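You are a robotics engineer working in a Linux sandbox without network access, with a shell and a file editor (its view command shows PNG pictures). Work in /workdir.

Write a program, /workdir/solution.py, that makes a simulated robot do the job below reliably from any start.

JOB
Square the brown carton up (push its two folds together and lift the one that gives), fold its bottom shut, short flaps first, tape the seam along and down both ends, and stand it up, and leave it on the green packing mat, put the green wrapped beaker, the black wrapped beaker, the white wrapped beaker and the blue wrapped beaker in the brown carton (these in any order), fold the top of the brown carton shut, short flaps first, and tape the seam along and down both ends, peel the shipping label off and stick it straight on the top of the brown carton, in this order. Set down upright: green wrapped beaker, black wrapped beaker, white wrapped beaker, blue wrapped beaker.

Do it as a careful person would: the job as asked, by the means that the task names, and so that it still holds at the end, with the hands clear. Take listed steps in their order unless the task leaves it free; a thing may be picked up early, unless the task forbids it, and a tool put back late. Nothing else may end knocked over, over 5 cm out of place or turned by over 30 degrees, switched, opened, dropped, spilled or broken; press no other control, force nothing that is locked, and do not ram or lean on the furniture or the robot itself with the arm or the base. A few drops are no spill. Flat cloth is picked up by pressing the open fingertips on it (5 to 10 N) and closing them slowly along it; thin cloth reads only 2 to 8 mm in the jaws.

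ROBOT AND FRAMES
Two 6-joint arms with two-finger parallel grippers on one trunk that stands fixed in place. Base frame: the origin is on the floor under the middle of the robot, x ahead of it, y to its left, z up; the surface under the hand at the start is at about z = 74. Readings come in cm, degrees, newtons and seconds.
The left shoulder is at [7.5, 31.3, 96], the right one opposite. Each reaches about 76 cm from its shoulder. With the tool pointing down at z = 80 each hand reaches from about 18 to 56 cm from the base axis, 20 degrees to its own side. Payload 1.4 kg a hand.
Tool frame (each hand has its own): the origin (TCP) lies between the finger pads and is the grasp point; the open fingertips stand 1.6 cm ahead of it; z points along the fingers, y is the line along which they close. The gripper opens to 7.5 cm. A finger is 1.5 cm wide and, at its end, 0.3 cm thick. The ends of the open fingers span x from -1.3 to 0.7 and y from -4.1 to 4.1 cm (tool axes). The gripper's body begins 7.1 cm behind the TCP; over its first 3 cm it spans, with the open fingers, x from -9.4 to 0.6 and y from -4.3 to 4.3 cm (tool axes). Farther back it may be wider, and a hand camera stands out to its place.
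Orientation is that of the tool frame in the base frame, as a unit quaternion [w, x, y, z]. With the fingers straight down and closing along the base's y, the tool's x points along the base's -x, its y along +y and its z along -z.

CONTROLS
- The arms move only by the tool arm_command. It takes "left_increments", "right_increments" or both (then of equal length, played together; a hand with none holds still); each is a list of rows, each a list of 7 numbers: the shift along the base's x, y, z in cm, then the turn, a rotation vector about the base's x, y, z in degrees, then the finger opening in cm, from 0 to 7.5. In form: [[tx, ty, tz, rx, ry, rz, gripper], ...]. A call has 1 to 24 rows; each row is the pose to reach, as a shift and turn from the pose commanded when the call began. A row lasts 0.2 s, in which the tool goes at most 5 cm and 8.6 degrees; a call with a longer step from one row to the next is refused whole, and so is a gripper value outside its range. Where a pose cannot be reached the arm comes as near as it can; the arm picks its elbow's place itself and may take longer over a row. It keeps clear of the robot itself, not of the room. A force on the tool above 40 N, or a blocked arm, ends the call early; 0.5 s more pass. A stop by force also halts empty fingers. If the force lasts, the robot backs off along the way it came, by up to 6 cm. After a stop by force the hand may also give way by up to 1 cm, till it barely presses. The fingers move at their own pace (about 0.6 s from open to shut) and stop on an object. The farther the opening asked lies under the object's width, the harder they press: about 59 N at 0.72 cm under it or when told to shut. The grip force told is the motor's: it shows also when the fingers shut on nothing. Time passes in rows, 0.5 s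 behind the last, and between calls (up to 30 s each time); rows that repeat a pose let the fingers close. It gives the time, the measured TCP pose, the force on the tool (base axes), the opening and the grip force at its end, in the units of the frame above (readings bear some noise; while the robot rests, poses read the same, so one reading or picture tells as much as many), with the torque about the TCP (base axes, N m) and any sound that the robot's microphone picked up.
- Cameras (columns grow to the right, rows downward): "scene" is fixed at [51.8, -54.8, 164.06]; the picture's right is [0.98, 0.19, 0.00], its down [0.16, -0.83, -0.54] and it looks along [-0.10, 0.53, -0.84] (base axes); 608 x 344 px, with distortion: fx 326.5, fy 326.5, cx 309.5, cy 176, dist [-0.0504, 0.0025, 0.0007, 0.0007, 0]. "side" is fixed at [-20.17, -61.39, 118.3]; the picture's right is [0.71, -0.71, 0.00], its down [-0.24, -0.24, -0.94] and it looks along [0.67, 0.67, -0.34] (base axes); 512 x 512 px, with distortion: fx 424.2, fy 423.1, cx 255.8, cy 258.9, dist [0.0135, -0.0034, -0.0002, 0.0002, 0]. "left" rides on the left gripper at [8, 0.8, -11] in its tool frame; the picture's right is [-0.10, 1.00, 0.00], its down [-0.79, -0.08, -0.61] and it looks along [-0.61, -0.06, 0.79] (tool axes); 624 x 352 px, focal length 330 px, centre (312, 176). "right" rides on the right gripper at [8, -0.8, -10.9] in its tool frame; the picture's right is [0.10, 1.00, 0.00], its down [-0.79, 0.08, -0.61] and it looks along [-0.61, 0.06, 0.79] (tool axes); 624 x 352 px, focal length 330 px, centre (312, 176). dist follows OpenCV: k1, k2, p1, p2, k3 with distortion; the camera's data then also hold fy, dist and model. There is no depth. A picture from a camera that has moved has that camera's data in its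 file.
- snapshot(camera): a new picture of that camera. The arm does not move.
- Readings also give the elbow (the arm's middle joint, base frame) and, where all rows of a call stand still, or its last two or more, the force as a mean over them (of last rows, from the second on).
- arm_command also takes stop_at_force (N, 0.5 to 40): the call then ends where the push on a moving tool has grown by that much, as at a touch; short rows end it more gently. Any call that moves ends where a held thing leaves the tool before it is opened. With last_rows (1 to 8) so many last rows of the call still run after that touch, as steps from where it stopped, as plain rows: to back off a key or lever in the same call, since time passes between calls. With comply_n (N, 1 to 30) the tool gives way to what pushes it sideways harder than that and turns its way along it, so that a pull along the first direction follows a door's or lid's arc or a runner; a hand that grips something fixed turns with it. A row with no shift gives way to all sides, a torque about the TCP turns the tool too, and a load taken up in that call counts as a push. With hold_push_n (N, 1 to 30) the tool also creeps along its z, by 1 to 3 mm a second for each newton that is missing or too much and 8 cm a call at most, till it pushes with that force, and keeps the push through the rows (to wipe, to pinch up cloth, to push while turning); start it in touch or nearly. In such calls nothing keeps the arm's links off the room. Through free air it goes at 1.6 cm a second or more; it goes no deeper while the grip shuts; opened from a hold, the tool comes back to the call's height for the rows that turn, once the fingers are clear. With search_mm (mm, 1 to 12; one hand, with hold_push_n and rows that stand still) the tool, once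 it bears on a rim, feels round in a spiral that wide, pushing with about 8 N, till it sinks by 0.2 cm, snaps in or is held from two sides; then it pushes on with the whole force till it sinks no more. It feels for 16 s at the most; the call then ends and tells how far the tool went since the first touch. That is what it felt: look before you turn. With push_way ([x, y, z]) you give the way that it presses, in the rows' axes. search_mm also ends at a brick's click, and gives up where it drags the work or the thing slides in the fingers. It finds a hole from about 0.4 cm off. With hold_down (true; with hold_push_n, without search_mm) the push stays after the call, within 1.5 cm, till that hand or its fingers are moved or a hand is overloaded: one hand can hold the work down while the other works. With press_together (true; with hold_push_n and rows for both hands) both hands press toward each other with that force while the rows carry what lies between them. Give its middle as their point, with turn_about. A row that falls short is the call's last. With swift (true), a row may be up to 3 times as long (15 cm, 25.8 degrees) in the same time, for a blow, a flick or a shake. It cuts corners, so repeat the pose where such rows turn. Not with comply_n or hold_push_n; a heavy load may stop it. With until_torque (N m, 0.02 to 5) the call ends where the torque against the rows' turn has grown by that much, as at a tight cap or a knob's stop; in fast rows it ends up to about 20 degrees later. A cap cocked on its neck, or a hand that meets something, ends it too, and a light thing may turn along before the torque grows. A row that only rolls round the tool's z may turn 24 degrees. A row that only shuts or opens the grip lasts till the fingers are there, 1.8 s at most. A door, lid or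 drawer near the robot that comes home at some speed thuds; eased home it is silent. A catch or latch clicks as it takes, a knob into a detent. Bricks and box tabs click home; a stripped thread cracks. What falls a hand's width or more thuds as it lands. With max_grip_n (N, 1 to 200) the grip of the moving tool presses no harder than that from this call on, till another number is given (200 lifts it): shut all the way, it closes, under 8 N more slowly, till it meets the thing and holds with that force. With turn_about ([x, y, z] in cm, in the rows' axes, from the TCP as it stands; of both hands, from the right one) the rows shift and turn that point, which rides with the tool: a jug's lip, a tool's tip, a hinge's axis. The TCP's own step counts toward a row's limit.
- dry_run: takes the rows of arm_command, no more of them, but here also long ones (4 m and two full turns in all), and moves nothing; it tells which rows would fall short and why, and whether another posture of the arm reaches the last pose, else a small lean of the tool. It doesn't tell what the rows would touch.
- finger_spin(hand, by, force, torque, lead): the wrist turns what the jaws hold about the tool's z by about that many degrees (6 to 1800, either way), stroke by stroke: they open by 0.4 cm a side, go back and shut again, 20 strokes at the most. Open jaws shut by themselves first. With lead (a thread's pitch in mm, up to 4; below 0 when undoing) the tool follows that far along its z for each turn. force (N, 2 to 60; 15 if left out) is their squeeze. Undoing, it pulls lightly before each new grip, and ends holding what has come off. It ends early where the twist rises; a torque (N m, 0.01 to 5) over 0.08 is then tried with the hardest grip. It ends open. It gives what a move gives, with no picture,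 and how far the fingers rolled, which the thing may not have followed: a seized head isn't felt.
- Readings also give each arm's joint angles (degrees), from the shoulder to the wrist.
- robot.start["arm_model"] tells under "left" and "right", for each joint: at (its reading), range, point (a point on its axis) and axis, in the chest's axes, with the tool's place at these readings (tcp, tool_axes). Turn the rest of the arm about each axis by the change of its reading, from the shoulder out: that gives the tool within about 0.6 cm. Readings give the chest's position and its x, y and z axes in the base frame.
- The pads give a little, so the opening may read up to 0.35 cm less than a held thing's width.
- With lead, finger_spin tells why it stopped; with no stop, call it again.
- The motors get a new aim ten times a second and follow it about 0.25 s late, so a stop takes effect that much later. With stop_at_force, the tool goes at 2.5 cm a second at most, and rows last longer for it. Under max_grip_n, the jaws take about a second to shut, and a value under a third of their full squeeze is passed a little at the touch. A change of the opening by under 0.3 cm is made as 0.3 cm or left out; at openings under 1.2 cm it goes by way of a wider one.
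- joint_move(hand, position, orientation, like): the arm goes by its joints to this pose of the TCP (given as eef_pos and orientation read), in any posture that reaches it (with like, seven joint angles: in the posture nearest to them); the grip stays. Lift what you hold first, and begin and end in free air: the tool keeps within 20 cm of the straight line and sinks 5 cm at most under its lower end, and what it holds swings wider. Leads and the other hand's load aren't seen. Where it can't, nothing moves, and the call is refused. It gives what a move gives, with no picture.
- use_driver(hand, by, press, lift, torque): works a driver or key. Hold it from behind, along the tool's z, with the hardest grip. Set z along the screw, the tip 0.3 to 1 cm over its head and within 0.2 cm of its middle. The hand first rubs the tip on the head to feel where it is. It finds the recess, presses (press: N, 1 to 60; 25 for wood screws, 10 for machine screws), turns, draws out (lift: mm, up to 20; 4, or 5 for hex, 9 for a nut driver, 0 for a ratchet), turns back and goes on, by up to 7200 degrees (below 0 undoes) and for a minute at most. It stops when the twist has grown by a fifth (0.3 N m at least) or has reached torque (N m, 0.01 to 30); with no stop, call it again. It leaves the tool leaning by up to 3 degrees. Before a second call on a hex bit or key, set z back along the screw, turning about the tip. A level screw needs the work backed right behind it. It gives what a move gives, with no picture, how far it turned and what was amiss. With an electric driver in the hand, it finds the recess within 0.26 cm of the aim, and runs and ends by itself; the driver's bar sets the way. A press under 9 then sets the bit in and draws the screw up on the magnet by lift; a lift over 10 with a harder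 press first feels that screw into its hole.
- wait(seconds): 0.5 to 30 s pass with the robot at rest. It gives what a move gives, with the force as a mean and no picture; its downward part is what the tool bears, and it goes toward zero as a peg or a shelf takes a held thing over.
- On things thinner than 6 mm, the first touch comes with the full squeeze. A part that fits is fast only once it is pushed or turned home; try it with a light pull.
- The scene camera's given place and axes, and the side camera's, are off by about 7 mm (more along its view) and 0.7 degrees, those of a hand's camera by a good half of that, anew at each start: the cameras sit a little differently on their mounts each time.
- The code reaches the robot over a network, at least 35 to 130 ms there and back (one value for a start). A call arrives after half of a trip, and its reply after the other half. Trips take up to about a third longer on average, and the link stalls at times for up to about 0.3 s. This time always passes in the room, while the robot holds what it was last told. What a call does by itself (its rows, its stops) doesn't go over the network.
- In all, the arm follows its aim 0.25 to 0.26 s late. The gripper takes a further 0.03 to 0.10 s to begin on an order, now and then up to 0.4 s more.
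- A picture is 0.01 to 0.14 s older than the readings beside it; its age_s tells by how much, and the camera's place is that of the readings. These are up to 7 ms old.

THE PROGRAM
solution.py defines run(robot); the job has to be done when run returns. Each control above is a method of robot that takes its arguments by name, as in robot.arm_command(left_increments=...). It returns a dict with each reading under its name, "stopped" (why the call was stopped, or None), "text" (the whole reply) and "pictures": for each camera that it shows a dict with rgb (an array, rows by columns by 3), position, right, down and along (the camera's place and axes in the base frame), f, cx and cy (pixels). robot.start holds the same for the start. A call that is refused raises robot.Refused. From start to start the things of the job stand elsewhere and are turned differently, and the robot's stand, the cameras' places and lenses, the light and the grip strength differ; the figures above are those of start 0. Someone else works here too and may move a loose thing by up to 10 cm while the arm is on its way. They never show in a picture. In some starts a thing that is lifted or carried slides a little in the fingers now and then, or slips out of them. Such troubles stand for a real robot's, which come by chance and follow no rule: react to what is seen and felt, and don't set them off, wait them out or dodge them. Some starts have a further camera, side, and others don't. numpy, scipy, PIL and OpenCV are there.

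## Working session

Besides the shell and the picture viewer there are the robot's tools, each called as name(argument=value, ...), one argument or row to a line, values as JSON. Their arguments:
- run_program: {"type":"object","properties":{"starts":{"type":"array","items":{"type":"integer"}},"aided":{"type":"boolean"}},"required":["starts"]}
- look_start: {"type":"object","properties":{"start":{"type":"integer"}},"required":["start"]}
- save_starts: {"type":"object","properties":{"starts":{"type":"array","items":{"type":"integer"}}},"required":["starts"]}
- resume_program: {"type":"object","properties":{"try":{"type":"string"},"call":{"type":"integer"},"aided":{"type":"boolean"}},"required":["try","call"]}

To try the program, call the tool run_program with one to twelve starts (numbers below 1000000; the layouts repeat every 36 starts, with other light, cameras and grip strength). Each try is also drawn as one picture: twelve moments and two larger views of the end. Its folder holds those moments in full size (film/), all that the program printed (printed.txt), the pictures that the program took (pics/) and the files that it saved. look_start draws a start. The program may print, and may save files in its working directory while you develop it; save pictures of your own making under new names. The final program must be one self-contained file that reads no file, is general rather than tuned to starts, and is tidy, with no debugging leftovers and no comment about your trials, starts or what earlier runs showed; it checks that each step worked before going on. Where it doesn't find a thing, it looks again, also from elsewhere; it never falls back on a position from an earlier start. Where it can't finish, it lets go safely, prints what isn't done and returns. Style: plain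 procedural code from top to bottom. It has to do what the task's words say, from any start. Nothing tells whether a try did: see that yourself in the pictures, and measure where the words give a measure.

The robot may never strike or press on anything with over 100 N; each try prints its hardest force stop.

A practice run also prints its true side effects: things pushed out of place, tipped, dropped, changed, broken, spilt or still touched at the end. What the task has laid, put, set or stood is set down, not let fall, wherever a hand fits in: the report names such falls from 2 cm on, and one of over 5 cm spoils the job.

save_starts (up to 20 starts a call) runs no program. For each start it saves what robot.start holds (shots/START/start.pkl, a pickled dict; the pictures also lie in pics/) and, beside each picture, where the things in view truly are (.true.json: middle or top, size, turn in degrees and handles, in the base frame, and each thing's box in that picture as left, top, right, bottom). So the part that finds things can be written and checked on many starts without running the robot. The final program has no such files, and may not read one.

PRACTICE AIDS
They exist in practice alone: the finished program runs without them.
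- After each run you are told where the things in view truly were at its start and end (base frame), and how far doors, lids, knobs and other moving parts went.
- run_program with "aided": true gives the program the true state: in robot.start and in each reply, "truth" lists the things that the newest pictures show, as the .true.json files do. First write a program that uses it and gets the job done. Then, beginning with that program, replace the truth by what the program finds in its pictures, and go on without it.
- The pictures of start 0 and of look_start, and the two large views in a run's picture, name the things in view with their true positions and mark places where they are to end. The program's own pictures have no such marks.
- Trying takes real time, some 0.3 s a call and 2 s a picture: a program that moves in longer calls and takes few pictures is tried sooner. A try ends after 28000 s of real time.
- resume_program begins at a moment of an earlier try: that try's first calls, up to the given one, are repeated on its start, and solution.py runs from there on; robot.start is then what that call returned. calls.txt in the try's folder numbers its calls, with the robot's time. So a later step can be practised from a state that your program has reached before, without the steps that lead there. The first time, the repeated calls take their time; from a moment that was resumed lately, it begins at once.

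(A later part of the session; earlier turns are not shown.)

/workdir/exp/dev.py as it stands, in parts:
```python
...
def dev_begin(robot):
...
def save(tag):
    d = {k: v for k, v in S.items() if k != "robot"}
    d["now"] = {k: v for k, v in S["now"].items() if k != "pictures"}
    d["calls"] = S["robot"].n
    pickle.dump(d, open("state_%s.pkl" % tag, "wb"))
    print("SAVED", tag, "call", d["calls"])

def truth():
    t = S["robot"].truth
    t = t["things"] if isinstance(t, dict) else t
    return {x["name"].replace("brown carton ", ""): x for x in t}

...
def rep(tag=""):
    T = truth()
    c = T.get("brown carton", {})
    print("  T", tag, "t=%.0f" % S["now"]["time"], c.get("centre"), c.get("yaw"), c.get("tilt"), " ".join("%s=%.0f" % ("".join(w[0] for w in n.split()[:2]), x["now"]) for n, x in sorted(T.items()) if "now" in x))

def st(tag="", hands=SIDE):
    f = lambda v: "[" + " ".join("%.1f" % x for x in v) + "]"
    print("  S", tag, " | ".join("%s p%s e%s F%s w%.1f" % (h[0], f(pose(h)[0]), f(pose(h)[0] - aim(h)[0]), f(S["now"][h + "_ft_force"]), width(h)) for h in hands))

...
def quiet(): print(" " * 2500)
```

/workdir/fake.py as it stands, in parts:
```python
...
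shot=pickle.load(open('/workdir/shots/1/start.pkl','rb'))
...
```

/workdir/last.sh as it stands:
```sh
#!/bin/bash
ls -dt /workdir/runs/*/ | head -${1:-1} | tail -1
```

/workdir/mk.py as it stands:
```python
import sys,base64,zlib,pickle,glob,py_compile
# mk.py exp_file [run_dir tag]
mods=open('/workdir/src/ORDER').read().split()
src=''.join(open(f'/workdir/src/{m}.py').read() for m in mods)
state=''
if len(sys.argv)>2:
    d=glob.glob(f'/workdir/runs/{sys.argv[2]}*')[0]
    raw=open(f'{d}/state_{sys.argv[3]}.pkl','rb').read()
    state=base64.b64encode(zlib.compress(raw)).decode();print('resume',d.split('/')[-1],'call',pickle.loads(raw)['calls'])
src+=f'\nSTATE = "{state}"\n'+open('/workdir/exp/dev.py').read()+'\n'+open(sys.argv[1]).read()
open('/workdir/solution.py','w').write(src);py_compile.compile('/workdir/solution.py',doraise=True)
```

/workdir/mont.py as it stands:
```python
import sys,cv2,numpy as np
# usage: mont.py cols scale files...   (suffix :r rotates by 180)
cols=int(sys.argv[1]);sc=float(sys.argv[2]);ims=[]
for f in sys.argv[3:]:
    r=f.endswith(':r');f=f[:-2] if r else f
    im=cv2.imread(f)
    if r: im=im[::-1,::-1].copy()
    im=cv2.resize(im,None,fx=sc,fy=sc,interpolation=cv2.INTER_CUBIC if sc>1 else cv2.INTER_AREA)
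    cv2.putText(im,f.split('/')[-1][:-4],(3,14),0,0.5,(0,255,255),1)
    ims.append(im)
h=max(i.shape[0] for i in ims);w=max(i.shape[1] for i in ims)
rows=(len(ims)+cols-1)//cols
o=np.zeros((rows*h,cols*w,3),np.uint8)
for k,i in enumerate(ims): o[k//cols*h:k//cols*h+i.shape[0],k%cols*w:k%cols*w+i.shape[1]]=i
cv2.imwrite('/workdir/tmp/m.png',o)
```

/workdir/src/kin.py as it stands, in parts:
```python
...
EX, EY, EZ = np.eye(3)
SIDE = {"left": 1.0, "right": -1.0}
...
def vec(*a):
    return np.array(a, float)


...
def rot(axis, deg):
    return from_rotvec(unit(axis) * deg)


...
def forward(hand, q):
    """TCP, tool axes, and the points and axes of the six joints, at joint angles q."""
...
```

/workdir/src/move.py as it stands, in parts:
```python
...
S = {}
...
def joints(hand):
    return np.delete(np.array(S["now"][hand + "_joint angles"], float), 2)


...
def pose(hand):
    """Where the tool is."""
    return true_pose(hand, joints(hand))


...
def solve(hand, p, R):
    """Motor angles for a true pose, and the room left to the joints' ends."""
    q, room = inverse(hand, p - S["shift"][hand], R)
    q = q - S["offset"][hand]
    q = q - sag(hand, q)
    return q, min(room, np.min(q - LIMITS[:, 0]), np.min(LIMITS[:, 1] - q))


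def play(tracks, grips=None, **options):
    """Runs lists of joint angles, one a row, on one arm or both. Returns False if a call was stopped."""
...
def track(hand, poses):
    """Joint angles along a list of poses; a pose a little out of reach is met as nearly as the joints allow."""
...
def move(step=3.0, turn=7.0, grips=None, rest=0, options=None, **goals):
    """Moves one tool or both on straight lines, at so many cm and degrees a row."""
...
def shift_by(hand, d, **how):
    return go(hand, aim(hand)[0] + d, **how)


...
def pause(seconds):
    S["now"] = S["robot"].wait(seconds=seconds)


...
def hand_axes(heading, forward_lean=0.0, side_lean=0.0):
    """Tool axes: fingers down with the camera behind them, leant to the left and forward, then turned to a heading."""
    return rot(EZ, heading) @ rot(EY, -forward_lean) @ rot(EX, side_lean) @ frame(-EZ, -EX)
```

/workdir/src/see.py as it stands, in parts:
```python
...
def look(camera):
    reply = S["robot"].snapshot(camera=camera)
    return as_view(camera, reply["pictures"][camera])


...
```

```bash
cd /workdir; d=$(./last.sh); cat $d/printed.txt | cut -c1-170 | head -60; python3 mont.py 3 1 $(ls $d/pics/*_left.png $d/pics/*_right.png | sed 's/$/:r/') $(ls $d/pics/*_scene.png | tail -3)
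```

```text
(array([ 73.48,  57.09,  88.15,   9.12, 145.34, -23.84]), np.float64(30.6929512674717))
   #57 left hand out of reach, approached as far as the arm can: row 1 (row 1: the arm would meet the robot's body; short by 0.9 cm and 0.0 degrees)
   #58 left hand out of reach, approached as far as the arm can: row 1 (row 1: the arm would meet the robot's body; short by 0.8 cm and 0.0 degrees)
   #59 left hand out of reach, approached as far as the arm can: row 1 (row 1: the arm would meet the robot's body; short by 0.8 cm and 0.0 degrees)
   #60 left hand out of reach, approached as far as the arm can: row 1 (row 1: the arm would meet the robot's body; short by 0.9 cm and 0.0 degrees)
  S  l p[33.2 -9.3 79.7] e[-0.7 0.1 4.0] F[0.8 2.3 0.6] w7.5 | r p[47.6 -29.7 77.0] e[0.2 -0.3 0.4] F[0.8 0.0 0.2] w0.0
  S  l p[34.0 -9.2 79.7] e[-0.8 0.2 3.9] F[-1.1 1.7 0.5] w7.5
tip [33.41 -8.7  75.53]
  T  t=90 [45.6, -1.2, 74.4] -87.0 0 bb=0 bw=178 fb=0 lb=0 rb=-0 rt=-0 rw=2
  S  l p[34.8 -9.2 79.5] e[-0.9 0.1 3.8] F[-0.7 1.5 -0.2] w7.5
tip [34.21 -8.75 75.34]
  T  t=91 [46.2, -1.1, 74.4] -87.0 0 bb=0 bw=178 fb=0 lb=0 rb=-0 rt=-0 rw=2
  S  l p[35.8 -9.2 79.6] e[-0.7 0.0 3.9] F[-0.6 2.2 -0.5] w7.5
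tip [35.24 -8.75 75.46]
  T  t=92 [47.1, -1.1, 74.4] -87.0 0 bb=0 bw=178 fb=0 lb=0 rb=-0 rt=-0 rw=2
  S  l p[36.5 -9.0 79.5] e[-1.0 0.2 3.8] F[-0.8 0.0 0.4] w7.5
tip [35.92 -8.56 75.34]
  T  t=93 [47.9, -1.0, 74.4] -87.0 0 bb=0 bw=178 fb=0 lb=0 rb=-0 rt=-0 rw=2
  S  l p[37.4 -9.0 79.4] e[-0.9 0.1 3.7] F[-0.8 1.5 -0.8] w7.5
tip [36.86 -8.58 75.24]
  T  t=94 [48.7, -0.9, 74.4] -87.0 0 bb=-0 bw=178 fb=0 lb=0 rb=-0 rt=-0 rw=2
  S  l p[38.4 -9.1 79.5] e[-0.8 0.0 3.8] F[-0.8 0.5 0.2] w7.5
tip [37.85 -8.61 75.38]
  T  t=96 [49.6, -0.9, 74.5] -86.0 1 bb=-0 bw=178 fb=0 lb=0 rb=-0 rt=-0 rw=2
  S  l p[39.3 -8.9 79.6] e[-0.8 0.1 3.9] F[-1.8 1.3 0.9] w7.5
tip [38.75 -8.44 75.44]
  T  t=96 [50.5, -0.8, 74.5] -87.0 1 bb=-0 bw=178 fb=0 lb=0 lw=2 rb=-0 rw=2
  S  l p[39.3 -8.9 79.6] e[-0.8 0.1 3.9] F[-1.2 1.8 0.0] w7.5 | r p[47.0 -27.6 74.7] e[-0.2 -0.7 -0.5] F[1.1 -4.5 0.3] w0.0
  T  t=99 [50.9, -0.3, 74.4] -88.0 0 bb=-0 bw=178 fb=0 lb=0 rb=-0 rt=-0 rw=2
  S 8 l p[39.3 -8.9 79.5] e[-0.8 0.2 3.8] F[-0.9 2.8 0.4] w7.5 | r p[47.2 -26.5 76.5] e[-0.0 -0.4 -0.7] F[0.6 0.3 -1.2] w0.0
  T  t=100 [51.0, 0.8, 74.4] -88.0 0 bb=-0 bt=0 bw=178 fb=0 lb=0 lw=2 rb=-0
  S 15 l p[39.3 -8.9 79.5] e[-0.8 0.2 3.8] F[-0.2 1.3 0.2] w7.5 | r p[47.0 -26.2 77.7] e[-0.2 -0.4 -1.0] F[2.8 -0.4 -0.7] w0.0
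  T  t=101 [51.0, 0.8, 74.4] -88.0 0 bb=-0 bt=0 bw=178 fb=0 lb=0 lw=2 rb=-0
  S 25 l p[39.3 -8.9 79.5] e[-0.8 0.2 3.8] F[-1.1 1.3 1.1] w7.5 | r p[47.1 -25.3 80.1] e[-0.0 -0.3 -0.8] F[0.1 -0.4 0.0] w0.0
  T  t=103 [51.0, 0.8, 74.4] -88.0 0 bb=-0 bt=0 bw=178 fb=0 lb=0 lw=2 rb=-0
  S 35 l p[39.3 -8.9 79.5] e[-0.8 0.1 3.8] F[0.3 1.0 -0.2] w7.5 | r p[47.1 -24.2 82.1] e[0.0 -0.2 -0.8] F[0.8 -0.7 0.3] w0.0
  T  t=104 [51.0, 0.8, 74.4] -88.0 0 bb=-0 bt=0 bw=178 fb=0 lb=0 lw=2 rb=-0
  S 45 l p[39.3 -8.9 79.5] e[-0.8 0.1 3.8] F[0.0 0.7 0.4] w7.5 | r p[47.0 -22.6 83.8] e[-0.0 -0.2 -0.8] F[0.9 -0.9 -1.1] w0.0
  T  t=105 [51.0, 0.8, 74.4] -88.0 0 bb=-0 bt=0 bw=178 fb=0 lb=0 lw=2 rb=-0
  S 35 l p[39.3 -8.9 79.5] e[-0.8 0.1 3.8] F[-0.6 1.5 -0.3] w7.5 | r p[47.1 -23.8 83.1] e[0.1 0.1 0.3] F[-1.6 0.7 0.5] w0.0
  T  t=106 [51.0, 0.8, 74.4] -88.0 0 bb=-0 bt=0 bw=178 fb=0 lb=0 lw=2 rb=-0
  S 25 l p[39.3 -8.9 79.5] e[-0.8 0.1 3.8] F[-0.1 0.8 0.1] w7.5 | r p[47.0 -24.9 81.2] e[-0.2 0.2 0.3] F[-1.4 0.5 1.1] w0.0
  T  t=108 [51.0, 0.8, 74.4] -88.0 0 bb=-0 bt=0 bw=178 fb=-0 lb=0 lw=2 rb=-0
  S 15 l p[39.3 -8.9 79.5] e[-0.8 0.1 3.8] F[-1.1 1.9 -0.4] w7.5 | r p[47.0 -25.7 79.0] e[-0.2 0.2 0.3] F[-1.6 -0.9 0.1] w0.0
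  T  t=109 [51.0, 0.8, 74.4] -88.0 0 bb=-0 bt=0 bw=178 fb=-0 lb=0 lw=2 rb=-0
  S 8 l p[39.3 -8.9 79.5] e[-0.8 0.1 3.8] F[-0.5 0.9 0.4] w7.5 | r p[47.1 -26.0 77.5] e[-0.1 0.2 0.3] F[-1.0 0.1 -0.3] w0.0
  T  t=110 [51.0, 0.8, 74.4] -88.0 0 bb=-0 bt=0 bw=178 fb=-0 lb=0 lw=2 rb=-0
  S 0 l p[39.3 -8.9 79.5] e[-0.8 0.1 3.8] F[-0.8 0.2 1.6] w7.5 | r p[47.0 -26.2 75.7] e[-0.2 0.1 0.3] F[-2.0 2.0 1.3] w0.0
  T  t=111 [51.0, 0.8, 74.7] -89.0 2 bb=-0 bt=0 bw=178 fb=-0 lb=0 lw=2 rb=-0
   #89 left hand out of reach, approached as far as the arm can: row 7 (row 7: the arm would meet the robot's body; short by 0.8 cm and 0.0 degrees)
  T  t=113 [51.0, 0.8, 74.7] -88.0 2 bb=-0 bt=0 bw=178 fb=-0 lb=0 lw=2 rb=-0
                                                                                                                                                                          
```

View /workdir/tmp/m.png

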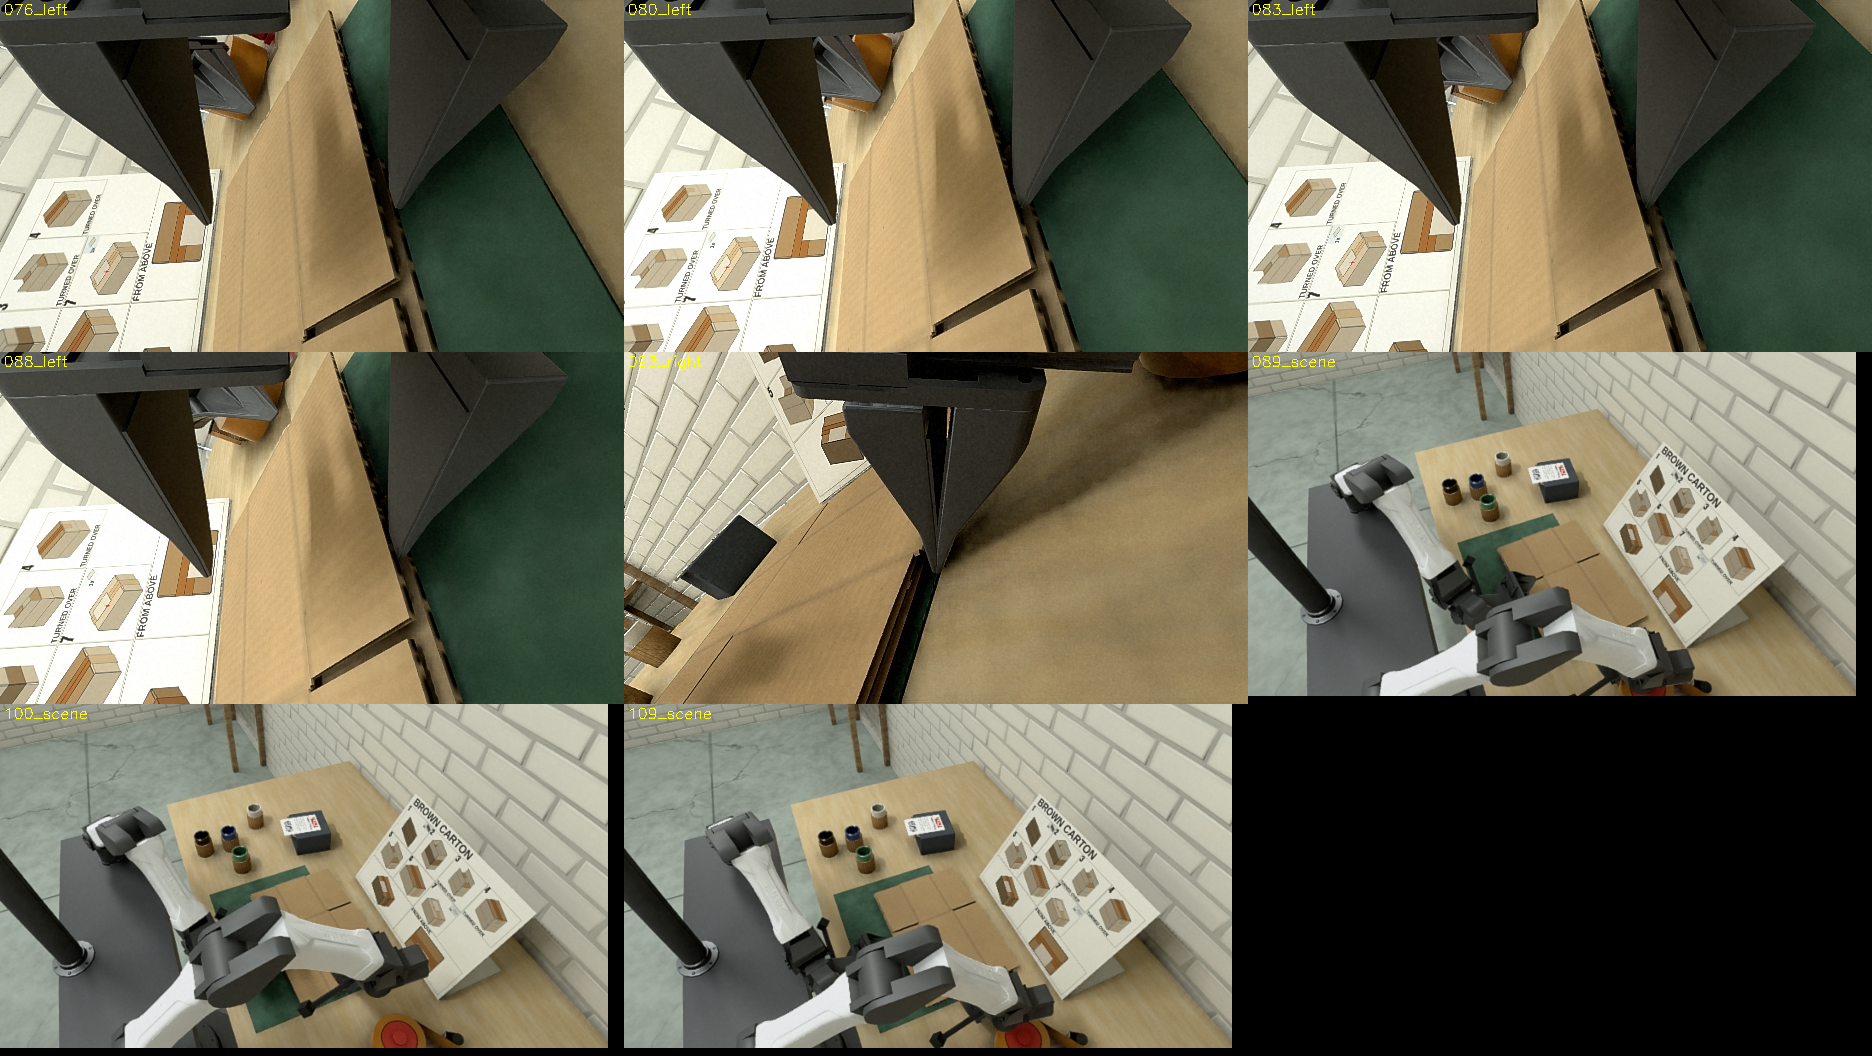

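```bash
cd /workdir
cat > exp/e4.py <<'EOF'
KP=vec(80,80,80,40,10,10)
def rw(): 
    T=truth(); return T["right wall"]["now"] if "right wall" in T else T["left wall"]["now"]
def loaded(hand,p,R,tip,F):
    q=solve(hand,p,R)[0]; _,_,P,A=forward(hand,q)
    tau=np.array([a@np.cross(tip-S["shift"][hand]-o,F) for o,a in zip(P,A)])/100
    return q+np.degrees(tau/KP)
def kps():
    for h in SIDE:
        q=joints(h); p,_,P,A=forward(h,q); F=np.array(S["now"][h+"_ft_force"]); M=np.array(S["now"][h+"_ft_torque"])
        tau=np.array([a@(np.cross(p-o,F)/100+M) for o,a in zip(P,A)])
        print("      ",h,"tau",tau,"err",q-S["aim"][h])
def run(robot):
    dev_begin(robot)
    look("scene")
    c=truth()["brown carton"]; C=np.array(c["centre"]); C[2]=74.2
    X=rot(EZ,c["yaw"])@EX; Zc=np.cross(EZ,X)
    RL=hand_axes(c["yaw"]+90,15,-25); RR=hand_axes(c["yaw"]+90,15,10)
    oL=RL@vec(0.5,0,1.6); oR=RR@vec(0.5,0,1.6)
    fl=C-11.4*X; fr=C+26.5*X
    play({"left":track("left",[(fl-2*X+12*EZ-oL,RL)]),"right":track("right",[(fr+2*X+12*EZ-oR,RR)])},{"left":0,"right":0})
    move(left=(fl-1.5*X+1*EZ-oL,RL),right=(fr+1.5*X+1*EZ-oR,RR),step=2)
    move(left=(fl-0.3*X-0.6*EZ-oL,RL),right=(fr+1*X-0.2*EZ-oR,RR),step=1); st()
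    for F,up in [(3,0),(8,0),(12,0),(12,1.5),(16,1.5),(20,2),(24,2),(28,2.5),(32,2.5)]:
        tl=pose("left")[0]+pose("left")[1]@vec(0.5,0,1.6); tr=tl+37.7*X; tr[2]=74.0+up
        ok=play({"left":list(np.linspace(S["aim"]["left"],loaded("left",tl-oL,RL,tl,F*X-8*EZ),4)[1:]),"right":list(np.linspace(S["aim"]["right"],loaded("right",tr-oR,RR,tr,-F*X),4)[1:])})
        st((F,up)); rep(); kps()
        if F in (12,24): shot("left","right")
        if rw()>4 or not ok: break
    if rw()>4:
        shot()
        tl=pose("left")[0]+pose("left")[1]@vec(0.5,0,1.6)
        for th,F in [(20,12),(30,6),(45,4),(60,3),(75,3),(90,2),(105,2)]:
            a=np.radians(th)
            tr=tl+22.6*X+15*(X*np.cos(a)+EZ*np.sin(a))-0.5*EZ
            play({"left":list(np.linspace(S["aim"]["left"],loaded("left",tl-oL,RL,tl,F*X-5*EZ),5)[1:]),"right":list(np.linspace(S["aim"]["right"],loaded("right",tr-oR,RR,tr,-F*X),5)[1:])})
            st(th); rep()
        shot()
        for k in range(4):
            shift_by("right",3*X); rep()
        shot()
    quiet()
EOF
python3 mk.py exp/e4.py 008 cal; python3 fake.py | tail -3
```

```text
resume 008_start1 call 52
       left tau [ 0.07  0.17  0.17  0.09  0.01 -0.03] err [-0.  0. -0.  0. -0. -0.]
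       right tau [ 0.21 -0.23 -0.3  -0.08 -0.24  0.07] err [-0.  0. -0. -0.  0. -0.]
fake ok
```

resume_program(
  try="008_start1",
  call=52,
  aided=true,
)

```text
start 1: the program ran to its end; ended at 105 s after 30 calls; force stops 0; side effects: none; picture: runs/016_start1/film.png
truly, at the start (base frame, cm): brown carton middle [45.6, -1.2, 74.4], turned -87.0 degrees; green packing mat top [42.5, -5.0, 74.2], turned -90.0 degrees; green wrapped beaker middle [39.5, 22.9, 77.6], turned 113.0 degrees; brown carton inside top [41.1, -1.4, 82.0], turned -87.0 degrees; black wrapped beaker middle [30.7, 34.4, 77.6], turned -84.0 degrees; white wrapped beaker middle [49.7, 40.9, 77.6], turned -169.0 degrees; blue wrapped beaker middle [38.9, 33.4, 77.6], turned 131.0 degrees; shipping label middle [60.2, 26.6, 81.5], turned -99.0 degrees; brown carton left bottom flap middle [37.0, 2.0, 75.0], turned to 0.0 degrees (shut 90.0, open 0.0); brown carton front bottom flap middle [36.7, -1.6, 74.4], turned to 0.0 degrees (shut 90.0, open 0.0); brown carton left wall middle [45.4, 2.3, 75.0], turned to 2.0 degrees (shut 90.0, open 0.0); brown carton back bottom flap middle [37.4, -16.5, 75.3], turned to 0.0 degrees (shut 90.0, open 0.0); brown carton back wall middle [46.3, -16.1, 75.3], turned to 178.0 degrees (shut 90.0, open 0.0); brown carton left top flap middle [53.9, 2.7, 75.0], turned to 0.0 degrees (shut 90.0, open 0.0); brown carton front top flap middle [54.5, -0.8, 74.4], turned to 0.0 degrees (shut 90.0, open 0.0); brown carton right wall middle [46.5, -19.7, 74.6], turned to 2.0 degrees (shut 90.0, open 0.0)
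truly, at the end (base frame, cm): brown carton middle [44.8, -1.3, 74.4], turned -90.0 degrees; green packing mat top [42.5, -5.0, 74.2], turned -90.0 degrees; green wrapped beaker middle [39.5, 22.9, 77.6], turned 113.0 degrees; brown carton inside top [40.3, -1.4, 82.0], turned -90.0 degrees; black wrapped beaker middle [30.7, 34.4, 77.6], turned -84.0 degrees; white wrapped beaker middle [49.7, 40.9, 77.6], turned -169.0 degrees; blue wrapped beaker middle [38.9, 33.4, 77.6], turned 131.0 degrees; shipping label middle [60.2, 26.6, 81.5], turned -99.0 degrees; brown carton left wall middle [44.7, 4.1, 79.6], turned to 40.3 degrees (shut 90.0, open 0.0); brown carton back wall middle [44.8, -12.8, 84.5], turned to 139.7 degrees (shut 90.0, open 0.0); brown carton right wall middle [44.8, -18.2, 79.3], turned to 40.3 degrees (shut 90.0, open 0.0); brown carton left top flap middle [53.2, 4.0, 79.5], turned to 1.4 degrees (shut 90.0, open 0.0); brown carton back top flap middle [53.7, -12.7, 84.5], turned to 0.0 degrees (shut 90.0, open 0.0); brown carton left bottom flap middle [36.2, 4.0, 79.6], turned to 0.0 degrees (shut 90.0, open 0.0); brown carton back bottom flap middle [35.9, -12.8, 84.5], turned to 0.0 degrees (shut 90.0, open 0.0); brown carton right top flap middle [53.3, -18.1, 79.3], turned to -0.0 degrees (shut 90.0, open 0.0)
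truly, parts that move: brown carton left bottom flap turns from 90 (shut) to 0 (open) degrees: 0 at the start, 0 to 0 on the way, 0 at the end; brown carton front bottom flap turns from 90 (shut) to 0 (open) degrees: 0 at the start, 0 to 0 on the way, 0 at the end; brown carton left wall turns from 90 (shut) to 0 (open) degrees: 2 at the start, 2 to 97.9 on the way, 40.3 at the end; brown carton back bottom flap turns from 90 (shut) to 0 (open) degrees: 0 at the start, 0 to 0 on the way, 0 at the end; brown carton back wall turns from 90 (shut) to 0 (open) degrees: 178 at the start, 82.1 to 178 on the way, 139.7 at the end; brown carton left top flap turns from 90 (shut) to 0 (open) degrees: 0 at the start, 0 to 3.6 on the way, 1.4 at the end; brown carton front top flap turns from 90 (shut) to 0 (open) degrees: 0 at the start, 0 to 0 on the way, 0 at the end; brown carton right wall turns from 90 (shut) to 0 (open) degrees: 2 at the start, 2 to 97.9 on the way, 40.3 at the end
```

```bash
cd /workdir; d=$(./last.sh); cat $d/printed.txt | cut -c1-170 | head -70
```

```text
  S  l p[45.0 11.4 75.8] e[-0.1 0.3 0.7] F[-2.2 3.7 6.9] w0.0 | r p[47.4 -29.1 76.2] e[0.3 -0.2 0.5] F[0.1 -0.2 0.2] w0.0
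  S (3, 0) l p[45.0 11.5 75.7] e[1.7 -0.0 1.8] F[-0.3 2.3 8.2] w0.0 | r p[47.1 -26.7 75.9] e[0.3 -1.2 0.1] F[-1.0 -2.2 1.0] w0.0
  T  t=85 [45.5, -0.3, 74.4] -87.0 0 bt=0 bw=178 lb=0 lt=0 lw=2 rb=-0 rt=-0 rw=2
       left tau [-0.88 -3.11 -1.52 -0.22 -0.2   0.11] err [-0.75 -2.1  -0.94 -0.28 -0.28  0.15]
       right tau [-0.84 -0.2   0.18  0.24  0.33 -0.11] err [-0.91 -0.03 -0.52  0.31  1.44 -1.  ]
  S (8, 0) l p[44.9 11.2 75.8] e[2.0 1.9 1.0] F[-0.8 8.8 8.2] w0.0 | r p[47.1 -26.5 75.9] e[0.8 -3.8 -0.3] F[1.0 -7.1 0.3] w0.0
  T  t=86 [45.5, -0.3, 74.4] -87.0 0 bt=0 bw=178 lb=0 lt=0 lw=2 rb=-0 rt=-0 rw=2
       left tau [-3.28 -2.7  -0.66  0.24  0.61 -0.2 ] err [-1.86 -1.99 -0.48  0.38  3.87 -1.25]
       right tau [-2.98 -0.29 -0.39 -0.2   1.3  -0.31] err [-2.28 -0.15 -0.31 -0.26  6.92 -1.53]
  S (12, 0) l p[44.8 11.1 75.9] e[2.3 3.7 0.1] F[1.1 10.3 4.1] w0.0 | r p[47.1 -26.4 75.8] e[1.3 -5.6 -0.8] F[-0.2 -10.7 1.6] w0.0
  T  t=88 [45.5, -0.3, 74.4] -87.0 0 bt=0 bw=178 lb=0 lt=0 lw=2 rb=-0 rt=-0 rw=2
       left tau [-4.24 -1.35 -0.28  0.13  1.3  -0.38] err [-3.14 -1.62 -0.08  0.8   7.   -2.54]
       right tau [-4.47 -0.56 -0.19  0.09  1.87 -0.4 ] err [-3.25  0.   -0.44 -0.62 11.08 -1.94]
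  S (12, 1.5) l p[44.8 11.0 75.9] e[2.3 3.8 0.1] F[1.2 11.4 7.4] w0.0 | r p[46.7 -26.4 76.3] e[0.9 -5.5 -1.8] F[0.7 -9.9 -0.4] w0.0
  T  t=89 [45.3, -0.3, 74.5] -88.0 1 bt=0 bw=178 ft=0 lb=0 lt=0 lw=2 rb=-0 rw=2
       left tau [-4.62 -2.61 -0.93  0.03  1.18 -0.39] err [-3.25 -1.53 -0.14  0.87  7.   -2.36]
       right tau [-4.15 -0.02 -0.2  -0.21  1.78 -0.37] err [-3.06  1.18 -0.01 -1.28 11.12 -1.94]
  S (16, 1.5) l p[44.9 10.9 75.9] e[2.8 5.4 -0.8] F[0.2 15.4 4.9] w0.0 | r p[46.8 -26.3 76.8] e[1.5 -7.3 -1.8] F[2.7 -13.8 0.6] w0.0
  T  t=90 [45.4, -0.3, 74.4] -87.0 0 bt=0 bw=175 ft=0 lb=0 lt=0 lw=5 rb=-0 rw=5
       left tau [-5.99 -1.17  0.5   0.64  1.82 -0.61] err [-4.32 -1.3   0.06  1.59 10.41 -3.44]
       right tau [-5.89 -0.72 -1.08 -0.61  2.52 -0.5 ] err [-4.11  0.48 -0.04 -1.25 15.13 -2.73]
  S 20 l p[44.9 11.0 76.0] e[1.9 4.4 -0.9] F[0.8 10.3 3.1] w0.0 | r p[46.6 -25.7 80.4] e[0.9 -5.6 -1.3] F[0.4 -9.5 0.2] w0.0
  T  t=92 [45.3, -0.3, 74.4] -88.0 0 bt=0 bw=161 ft=0 lb=0 lt=0 lw=19 rb=-0 rw=19
  S 30 l p[45.0 11.3 75.9] e[1.4 2.1 0.3] F[0.4 6.4 3.9] w0.0 | r p[46.6 -25.3 82.4] e[0.3 -3.1 -1.1] F[-0.8 -6.0 -1.0] w0.0
  T  t=94 [45.3, -0.3, 74.8] -88.0 2 bt=0 bw=158 ft=0 lb=0 lt=0 lw=22 rb=-0 rw=22
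  S 45 l p[44.9 11.3 75.8] e[1.3 1.3 0.6] F[-0.8 4.9 5.9] w0.0 | r p[46.5 -24.3 85.7] e[0.3 -3.4 -0.8] F[0.9 -6.1 0.1] w0.0
  T  t=95 [45.1, -0.3, 75.7] -89.0 7 bt=0 bw=157 ft=0 lb=0 lt=0 lw=23 rb=-0 rw=23
  S 60 l p[44.9 11.4 75.8] e[1.2 0.9 0.8] F[-0.2 3.2 5.2] w0.0 | r p[46.2 -20.4 87.9] e[0.1 -2.0 -0.9] F[0.5 -3.8 0.4] w0.0
  T  t=96 [45.2, -0.5, 74.5] -89.0 1 bt=0 bw=126 ft=0 lb=0 lt=0 lw=54 rb=-0 rw=54
  S 75 l p[44.9 11.4 75.8] e[1.2 0.9 0.8] F[0.2 4.1 5.5] w0.0 | r p[46.3 -16.3 89.9] e[0.4 -1.4 -0.4] F[-0.1 -3.2 1.1] w0.0
  T  t=98 [45.1, -0.5, 74.5] -89.0 1 bt=0 bw=107 ft=0 lb=0 lt=0 lw=73 rb=-0 rw=73
  S 90 l p[44.9 11.4 75.8] e[1.2 0.5 1.0] F[-0.9 2.8 7.3] w0.0 | r p[45.9 -12.5 91.0] e[0.1 -1.0 0.2] F[-1.7 -2.9 0.4] w0.0
  T  t=99 [45.1, -0.6, 74.6] -89.0 1 bt=0 bw=93 ft=0 lb=0 lt=0 lw=87 rb=-0 rw=87
  S 105 l p[44.9 11.4 75.8] e[1.2 0.5 1.0] F[0.5 4.9 3.6] w0.0 | r p[45.8 -11.0 90.7] e[0.3 -3.3 0.4] F[-2.1 -6.2 1.2] w0.0
  T  t=101 [44.9, -1.5, 74.5] -89.0 1 bb=0 bt=0 bw=83 lb=0 lt=4 lw=97 rb=-0 rw=97
  T  t=102 [44.7, -1.9, 74.4] -90.0 0 bb=0 bt=0 bw=82 lb=0 lt=2 lw=98 rb=-0 rt=-0 rw=98
  T  t=103 [44.7, -1.8, 74.4] -90.0 0 bb=0 bt=0 bw=90 lb=0 lt=1 lw=90 rb=-0 rt=-0 rw=90
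  T  t=104 [44.7, -1.6, 74.4] -90.0 0 bb=0 bt=0 bw=104 lb=0 lt=1 lw=76 rb=-0 rt=-0 rw=76
  T  t=105 [44.8, -1.3, 74.4] -90.0 0 bb=0 bt=0 bw=138 lb=0 lt=1 lw=42 rb=-0 rt=-0 rw=42
                                                                                                                                                                          
```

```bash
cd /workdir
cat >> exp/dev.py <<'EOF'
KP=vec(80,80,80,40,10,10)
def rw(): 
    T=truth(); return T["right wall"]["now"] if "right wall" in T else T["left wall"]["now"] if "left wall" in T else 180-T["back wall"]["now"]
def loaded(hand,p,R,tip,F):
    q=track(hand,[(p,R)])[0]; _,_,P,A=forward(hand,q)
    tau=np.array([a@np.cross(tip-S["shift"][hand]-o,F) for o,a in zip(P,A)])/100
    return q+np.degrees(tau/KP)
TIP=vec(0.5,0,1.6)
def tip(h): p,R=pose(h); return p+R@TIP
def tipgo(n=3,grips=None,**goals):
    return play({h:list(np.linspace(S["aim"][h],loaded(h,g[0]-g[1]@TIP,g[1],g[0],g[2] if len(g)>2 else np.zeros(3)),n+1)[1:]) for h,g in goals.items()},grips)
def carton():
    c=truth()["brown carton"]; C=np.array(c["centre"]); C[2]=74.2
    X=rot(EZ,c["yaw"])@EX
    return C,X,np.cross(EZ,X),c["yaw"]
EOF
cat > exp/e5.py <<'EOF'
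def run(robot):
    dev_begin(robot)
    look("scene")
    C,X,Zc,yaw=carton()
    RL=hand_axes(yaw+90,15,-25); RR=hand_axes(yaw+90,15,10)
    fl=C-11.4*X; fr=C+26.5*X
    tipgo(left=(fl-2*X+12*EZ,RL),right=(fr+2*X+12*EZ,RR),grips={"left":0,"right":0})
    tipgo(6,left=(fl-1.5*X+1*EZ,RL),right=(fr+1.5*X+1*EZ,RR))
    tipgo(left=(fl-0.3*X-0.6*EZ,RL),right=(fr+1*X-0.2*EZ,RR))
    for F,up in [(3,0),(8,0),(12,0),(16,1.5),(20,2),(24,2)]:
        tl=tip("left"); tr=tl+37.7*X; tr[2]=74.0+up
        tipgo(left=(tl,RL,F*X-8*EZ),right=(tr,RR,-F*X)); rep(F)
        if rw()>4: break
    tl=tip("left")
    def arc(th,F,lean=10):
        a=np.radians(th)
        tr=tl+22.6*X+15*(X*np.cos(a)+EZ*np.sin(a))-0.5*EZ
        tipgo(4,left=(tl,hand_axes(yaw+90,15,-25-min(25,th/3)),F*X-5*EZ),right=(tr,hand_axes(yaw+90,15,lean),-F*X)); rep(th)
    for th,F in [(20,10),(30,6),(45,4),(60,3)]: arc(th,F)
    shot("scene","right")
    for th,F in [(45,0),(30,0),(15,0)]: arc(th,F)
    for th,F in [(30,2),(45,3),(60,3),(75,3),(90,2)]: arc(th,F)
    pause(20); rep("held")
    for th,F in [(75,0),(60,0),(45,0),(30,0)]: arc(th,F)
    pause(10); rep("free")
    shift_by("right",4*X+6*EZ); save("open")
    C,X,Zc,yaw=carton()
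    def vee(th,out=0):
        a=np.radians(th); b=a/2
        d=X*np.cos(b)+EZ*np.sin(b)
        R=hand_axes(yaw+90,15,min(55,90-th/2))
        p=C+11*X+0.35*EZ+15*(X*np.cos(a)+EZ*np.sin(a))+d*(out+0.5-2.5/np.tan(b)*0.7)
        tipgo(4,right=(p,R),grips={"right":5}); st(th,["right"]); rep(th)
    t=rw()
    vee(t,5); vee(t,0)
    for top in (120,135,150):
        for th in np.arange(t+15,top+1,15):
            if th>112 and top==120: tipgo(left=(tl-8*X+3*EZ,hand_axes(yaw+90,15,-50))); tipgo(left=(tl-12*X+25*EZ,hand_axes(yaw+90,15,-30)))
            vee(th)
        vee(top); shot("scene")
        for th in np.arange(top-15,top-61,-15): vee(th,(top-th)/20)
        pause(3); rep("REST"); t=rw()
    quiet()
EOF
python3 mk.py exp/e5.py 008 cal; python3 fake.py | tail -3
```

```text
resume 008_start1 call 52
SAVED open call 83Traceback (most recent call last):
  File "/workdir/fake.py", line 26, in <module>
    G['run'](Fake());print('fake ok')
    ~~~~~~~~^^^^^^^^
  File "solution.py", line 647, in run
    vee(t,5); vee(t,0)
    ~~~^^^^^
  File "solution.py", line 645, in vee
    tipgo(4,right=(p,R),grips={"right":5}); st(th,["right"]); rep(th)
    ~~~~~^^^^^^^^^^^^^^^^^^^^^^^^^^^^^^^^^
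  File "solution.py", line 607, in tipgo
    return play({h:list(np.linspace(S["aim"][h],loaded(h,g[0]-g[1]@TIP,g[1],g[0],g[2] if len(g)>2 else np.zeros(3)),n+1)[1:]) for h,g in goals.items()},grips)
                                                ~~~~~~^^^^^^^^^^^^^^^^^^^^^^^^^^^^^^^^^^^^^^^^^^^^^^^^^^^^^^^^^^^^^
  File "solution.py", line 601, in loaded
    q=track(hand,[(p,R)])[0]; _,_,P,A=forward(hand,q)
      ~~~~~^^^^^^^^^^^^^^
  File "solution.py", line 205, in track
    raise Failed("a pose is out of the %s arm's reach" % hand)
Failed: a pose is out of the right arm's reach
```

resume_program(
  try="008_start1",
  call=52,
  aided=true,
)

```text
start 1: the program crashed; ended at 146 s after 30 calls; force stops 0; side effects: carton is still touched; picture: runs/017_start1/film.png
truly, at the start (base frame, cm): brown carton middle [45.6, -1.2, 74.4], turned -87.0 degrees; green packing mat top [42.5, -5.0, 74.2], turned -90.0 degrees; green wrapped beaker middle [39.5, 22.9, 77.6], turned 113.0 degrees; brown carton inside top [41.1, -1.4, 82.0], turned -87.0 degrees; black wrapped beaker middle [30.7, 34.4, 77.6], turned -84.0 degrees; white wrapped beaker middle [49.7, 40.9, 77.6], turned -169.0 degrees; blue wrapped beaker middle [38.9, 33.4, 77.6], turned 131.0 degrees; shipping label middle [60.2, 26.6, 81.5], turned -99.0 degrees; brown carton left bottom flap middle [37.0, 2.0, 75.0], turned to 0.0 degrees (shut 90.0, open 0.0); brown carton front bottom flap middle [36.7, -1.6, 74.4], turned to 0.0 degrees (shut 90.0, open 0.0); brown carton left wall middle [45.4, 2.3, 75.0], turned to 2.0 degrees (shut 90.0, open 0.0); brown carton back bottom flap middle [37.4, -16.5, 75.3], turned to 0.0 degrees (shut 90.0, open 0.0); brown carton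 back wall middle [46.3, -16.1, 75.3], turned to 178.0 degrees (shut 90.0, open 0.0); brown carton left top flap middle [53.9, 2.7, 75.0], turned to 0.0 degrees (shut 90.0, open 0.0); brown carton front top flap middle [54.5, -0.8, 74.4], turned to 0.0 degrees (shut 90.0, open 0.0); brown carton right wall middle [46.5, -19.7, 74.6], turned to 2.0 degrees (shut 90.0, open 0.0)
truly, at the end (base frame, cm): brown carton middle [45.1, -0.4, 74.4], turned -89.0 degrees; green packing mat top [42.5, -5.0, 74.2], turned -90.0 degrees; green wrapped beaker middle [39.6, 23.0, 77.6], turned 113.0 degrees; brown carton inside top [40.6, -0.5, 82.0], turned -89.0 degrees; black wrapped beaker middle [30.7, 34.4, 77.6], turned -84.0 degrees; white wrapped beaker middle [49.7, 40.9, 77.6], turned -169.0 degrees; blue wrapped beaker middle [38.9, 33.4, 77.6], turned 131.0 degrees; shipping label middle [60.2, 26.6, 81.5], turned -99.0 degrees; brown carton left wall middle [45.0, 3.1, 75.0], turned to 2.0 degrees (shut 90.0, open 0.0); brown carton left top flap middle [53.5, 3.3, 75.0], turned to 0.1 degrees (shut 90.0, open 0.0); brown carton left bottom flap middle [36.5, 2.9, 75.0], turned to 0.1 degrees (shut 90.0, open 0.0); brown carton front top flap middle [53.9, -0.2, 74.4], turned to 0.0 degrees (shut 90.0, open 0.0); brown carton front bottom flap middle [36.2, -0.6, 74.4], turned to 0.2 degrees (shut 90.0, open 0.0); brown carton right wall middle [45.5, -18.9, 74.6], turned to 2.0 degrees (shut 90.0, open 0.0); red tape gun middle [50.5, -42.4, 76.9], turned 5.0 degrees; brown carton right top flap middle [54.0, -18.7, 74.7], turned to 0.3 degrees (shut 90.0, open 0.0)
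truly, parts that move: brown carton left bottom flap turns from 90 (shut) to 0 (open) degrees: 0 at the start, 0 to 0.1 on the way, 0.1 at the end; brown carton front bottom flap turns from 90 (shut) to 0 (open) degrees: 0 at the start, 0 to 0.2 on the way, 0.2 at the end; brown carton left wall turns from 90 (shut) to 0 (open) degrees: 2 at the start, 2 to 13.9 on the way, 2 at the end; brown carton back bottom flap turns from 90 (shut) to 0 (open) degrees: 0 at the start, 0 to 0.1 on the way, 0.1 at the end; brown carton back wall turns from 90 (shut) to 0 (open) degrees: 178 at the start, 166.1 to 178 on the way, 178 at the end; brown carton left top flap turns from 90 (shut) to 0 (open) degrees: 0 at the start, 0 to 0.1 on the way, 0.1 at the end; brown carton front top flap turns from 90 (shut) to 0 (open) degrees: 0 at the start, 0 to 0 on the way, 0 at the end; brown carton right wall turns from 90 (shut) to 0 (open) degrees: 2 at the start, 2 to 13.9 on the way, 2 at the end
 t=93 [45.1, -0.1, 75.6] -88.0 6 bt=0 bw=169 lb=0 lt=0 lw=11 rb=-0 rt=-0 rw=11
  T 45 t=94 [45.0, 0.0, 76.6] -89.0 11 bt=0 bw=169 lb=0 lt=0 lw=11 rb=-0 rt=-0 rw=11
  T 60 t=96 [45.0, 0.2, 77.2] -88.0 14 bt=0 bw=166 lb=0 lt=0 lw=14 rb=-0 rt=-0 rw=14
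  T 45 t=98 [45.1, 0.2, 77.2] -88.0 15 bt=0 bw=174 lb=0 lt=0 lw=6 rb=-0 rt=-0 rw=6
  T 30 t=99 [45.0, -0.3, 74.4] -89.0 0 bw=178 ft=0 lb=0 lt=0 lw=2 rb=0 rt=0 rw=2
  T 15 t=100 [45.0, -0.3, 74.4] -89.0 0 bw=178 ft=0 lb=0 lt=0 lw=2 rb=0 rt=0 rw=2
  T 30 t=102 [45.0, -0.3, 74.4] -89.0 0 bw=178 ft=0 lb=0 lt=0 lw=2 rb=0 rt=0 rw=2
  T 45 t=103 [45.0, -0.3, 74.4] -89.0 0 bw=178 ft=0 lb=0 lt=0 lw=2 rb=0 rt=0 rw=2
  T 60 t=105 [45.1, -0.3, 74.4] -89.0 0 bw=178 fb=0 ft=0 lb=0 lt=0 lw=2 rb=0 rw=2
  T 75 t=106 [45.1, -0.3, 74.4] -89.0 0 bb=0 bw=178 fb=0 ft=0 lb=0 lt=0 lw=2 rw=2
  T 90 t=108 [45.1, -0.4, 74.4] -89.0 0 bb=0 bw=178 fb=0 ft=0 lb=0 lt=0 lw=2 rw=2
  T held t=128 [45.1, -0.4, 74.4] -89.0 0 bb=0 bw=178 fb=0 ft=0 lb=0 lt=0 lw=2 rw=2
  T 75 t=130 [45.1, -0.4, 74.4] -89.0 0 bt=-0 bw=178 fb=0 ft=0 lb=0 lt=0 lw=2 rw=2
  T 60 t=131 [45.1, -0.4, 74.4] -89.0 0 bw=178 fb=0 ft=0 lb=0 lt=0 lw=2 rt=0 rw=2
  T 45 t=133 [45.1, -0.4, 74.4] -89.0 0 bw=178 fb=0 ft=0 lb=0 lt=0 lw=2 rt=0 rw=2
  T 30 t=134 [45.1, -0.4, 74.4] -89.0 0 bw=178 ft=0 lb=0 lt=0 lw=2 rb=0 rt=0 rw=2
  T free t=145 [45.1, -0.4, 74.4] -89.0 0 bw=178 ft=0 lb=0 lt=0 lw=2 rb=0 rt=0 rw=2
SAVED open call 82
Traceback (most recent call last):
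  File "solution.py", line 647, in run
    vee(t,5); vee(t,0)
    ~~~^^^^^
  File "solution.py", line 645, in vee
    tipgo(4,right=(p,R),grips={"right":5}); st(th,["right"]); rep(th)
    ~~~~~^^^^^^^^^^^^^^^^^^^^^^^^^^^^^^^^^
  File "solution.py", line 607, in tipgo
    return play({h:list(np.linspace(S["aim"][h],loaded(h,g[0]-g[1]@TIP,g[1],g[0],g[2] if len(g)>2 else np.zeros(3)),n+1)[1:]) for h,g in goals.items()},grips)
                                                ~~~~~~^^^^^^^^^^^^^^^^^^^^^^^^^^^^^^^^^^^^^^^^^^^^^^^^^^^^^^^^^^^^^
  File "solution.py", line 601, in loaded
    q=track(hand,[(p,R)])[0]; _,_,P,A=forward(hand,q)
      ~~~~~^^^^^^^^^^^^^^
  File "solution.py", line 205, in track
    raise Failed("a pose is out of the %s arm's reach" % hand)
<run_path>.Failed: a pose is out of the right arm's reach
```

```bash
cd /workdir; d=$(./last.sh); cat $d/printed.txt | cut -c1-150 | sed 's/ [bflr][bt]=-\?0\b//g; s/ [bl]w=[0-9]*//g' | head -100; python3 mont.py 3 1 $(ls $d/pics/*_scene.png | tail -4) $(ls $d/pics/*_right.png):r
```

```text
  T 3 t=86 [45.5, -0.2, 74.4] -87.0 0 rw=2
  T 8 t=87 [45.5, -0.2, 74.4] -87.0 0 rw=2
  T 12 t=88 [45.5, -0.2, 74.4] -87.0 0 rw=2
  T 16 t=89 [45.3, -0.2, 74.4] -88.0 0 rw=4
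  T 20 t=90 [45.3, -0.2, 74.4] -87.0 0 rw=7
  T 20 t=92 [45.1, -0.2, 74.9] -88.0 2 rw=13
  T 30 t=93 [45.1, -0.1, 75.6] -88.0 6 rw=11
  T 45 t=94 [45.0, 0.0, 76.6] -89.0 11 rw=11
  T 60 t=96 [45.0, 0.2, 77.2] -88.0 14 rw=14
  T 45 t=98 [45.1, 0.2, 77.2] -88.0 15 rw=6
  T 30 t=99 [45.0, -0.3, 74.4] -89.0 0 rw=2
  T 15 t=100 [45.0, -0.3, 74.4] -89.0 0 rw=2
  T 30 t=102 [45.0, -0.3, 74.4] -89.0 0 rw=2
  T 45 t=103 [45.0, -0.3, 74.4] -89.0 0 rw=2
  T 60 t=105 [45.1, -0.3, 74.4] -89.0 0 rw=2
  T 75 t=106 [45.1, -0.3, 74.4] -89.0 0 rw=2
  T 90 t=108 [45.1, -0.4, 74.4] -89.0 0 rw=2
  T held t=128 [45.1, -0.4, 74.4] -89.0 0 rw=2
  T 75 t=130 [45.1, -0.4, 74.4] -89.0 0 rw=2
  T 60 t=131 [45.1, -0.4, 74.4] -89.0 0 rw=2
  T 45 t=133 [45.1, -0.4, 74.4] -89.0 0 rw=2
  T 30 t=134 [45.1, -0.4, 74.4] -89.0 0 rw=2
  T free t=145 [45.1, -0.4, 74.4] -89.0 0 rw=2
SAVED open call 82
Traceback (most recent call last):
  File "solution.py", line 647, in run
    vee(t,5); vee(t,0)
    ~~~^^^^^
  File "solution.py", line 645, in vee
    tipgo(4,right=(p,R),grips={"right":5}); st(th,["right"]); rep(th)
    ~~~~~^^^^^^^^^^^^^^^^^^^^^^^^^^^^^^^^^
  File "solution.py", line 607, in tipgo
    return play({h:list(np.linspace(S["aim"][h],loaded(h,g[0]-g[1]@TIP,g[1],g[0],g[2] if len(g)>2 else np.zeros(3)),n+1)[1:]) for h,g in goals.items()
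                                                ~~~~~~^^^^^^^^^^^^^^^^^^^^^^^^^^^^^^^^^^^^^^^^^^^^^^^^^^^^^^^^^^^^^
  File "solution.py", line 601, in loaded
    q=track(hand,[(p,R)])[0]; _,_,P,A=forward(hand,q)
      ~~~~~^^^^^^^^^^^^^^
  File "solution.py", line 205, in track
    raise Failed("a pose is out of the %s arm's reach" % hand)
<run_path>.Failed: a pose is out of the right arm's reach
```

View /workdir/tmp/m.png

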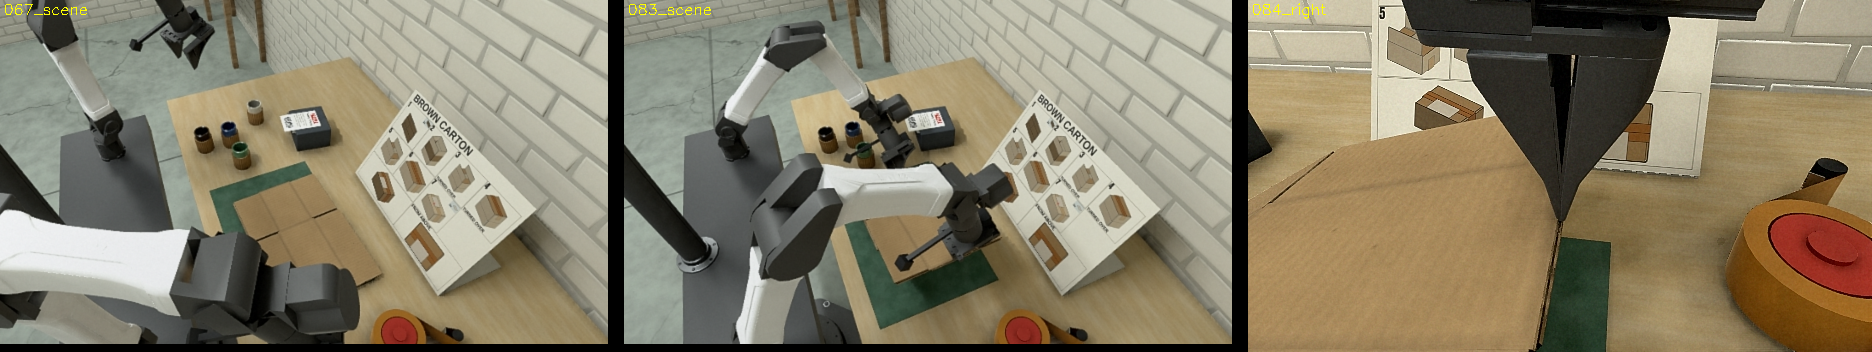

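```bash
cd /workdir; python3 - <<'EOF'
s=open('exp/e5.py').read()
a=s.index('    for th,F in [(20,10)'); b=s.index('    shift_by("right",4*X+6*EZ)')
s=s[:a]+'''    for th,F in [(12,19),(20,16),(30,13),(45,9),(60,6)]: arc(th,F)
    shot("scene","right")
    for th,F in [(45,0),(30,0)]: arc(th,F)
    for th,F in [(45,8),(60,6),(75,4),(90,3)]: arc(th,F)
    pause(20); rep("held")
    for th,F in [(75,0),(60,0),(45,0),(30,0)]: arc(th,F)
    pause(10); rep("free")
'''+s[b:]
s=s.replace("t=rw()\n    vee(t,5)","t=max(40,rw())\n    vee(t,5)").replace('rep("REST"); t=rw()','rep("REST"); t=max(40,rw())')
open('exp/e5.py','w').write(s)
EOF
python3 mk.py exp/e5.py 008 cal; python3 fake.py | tail -3
```

```text
resume 008_start1 call 52
SAVED open call 82
fake ok
```

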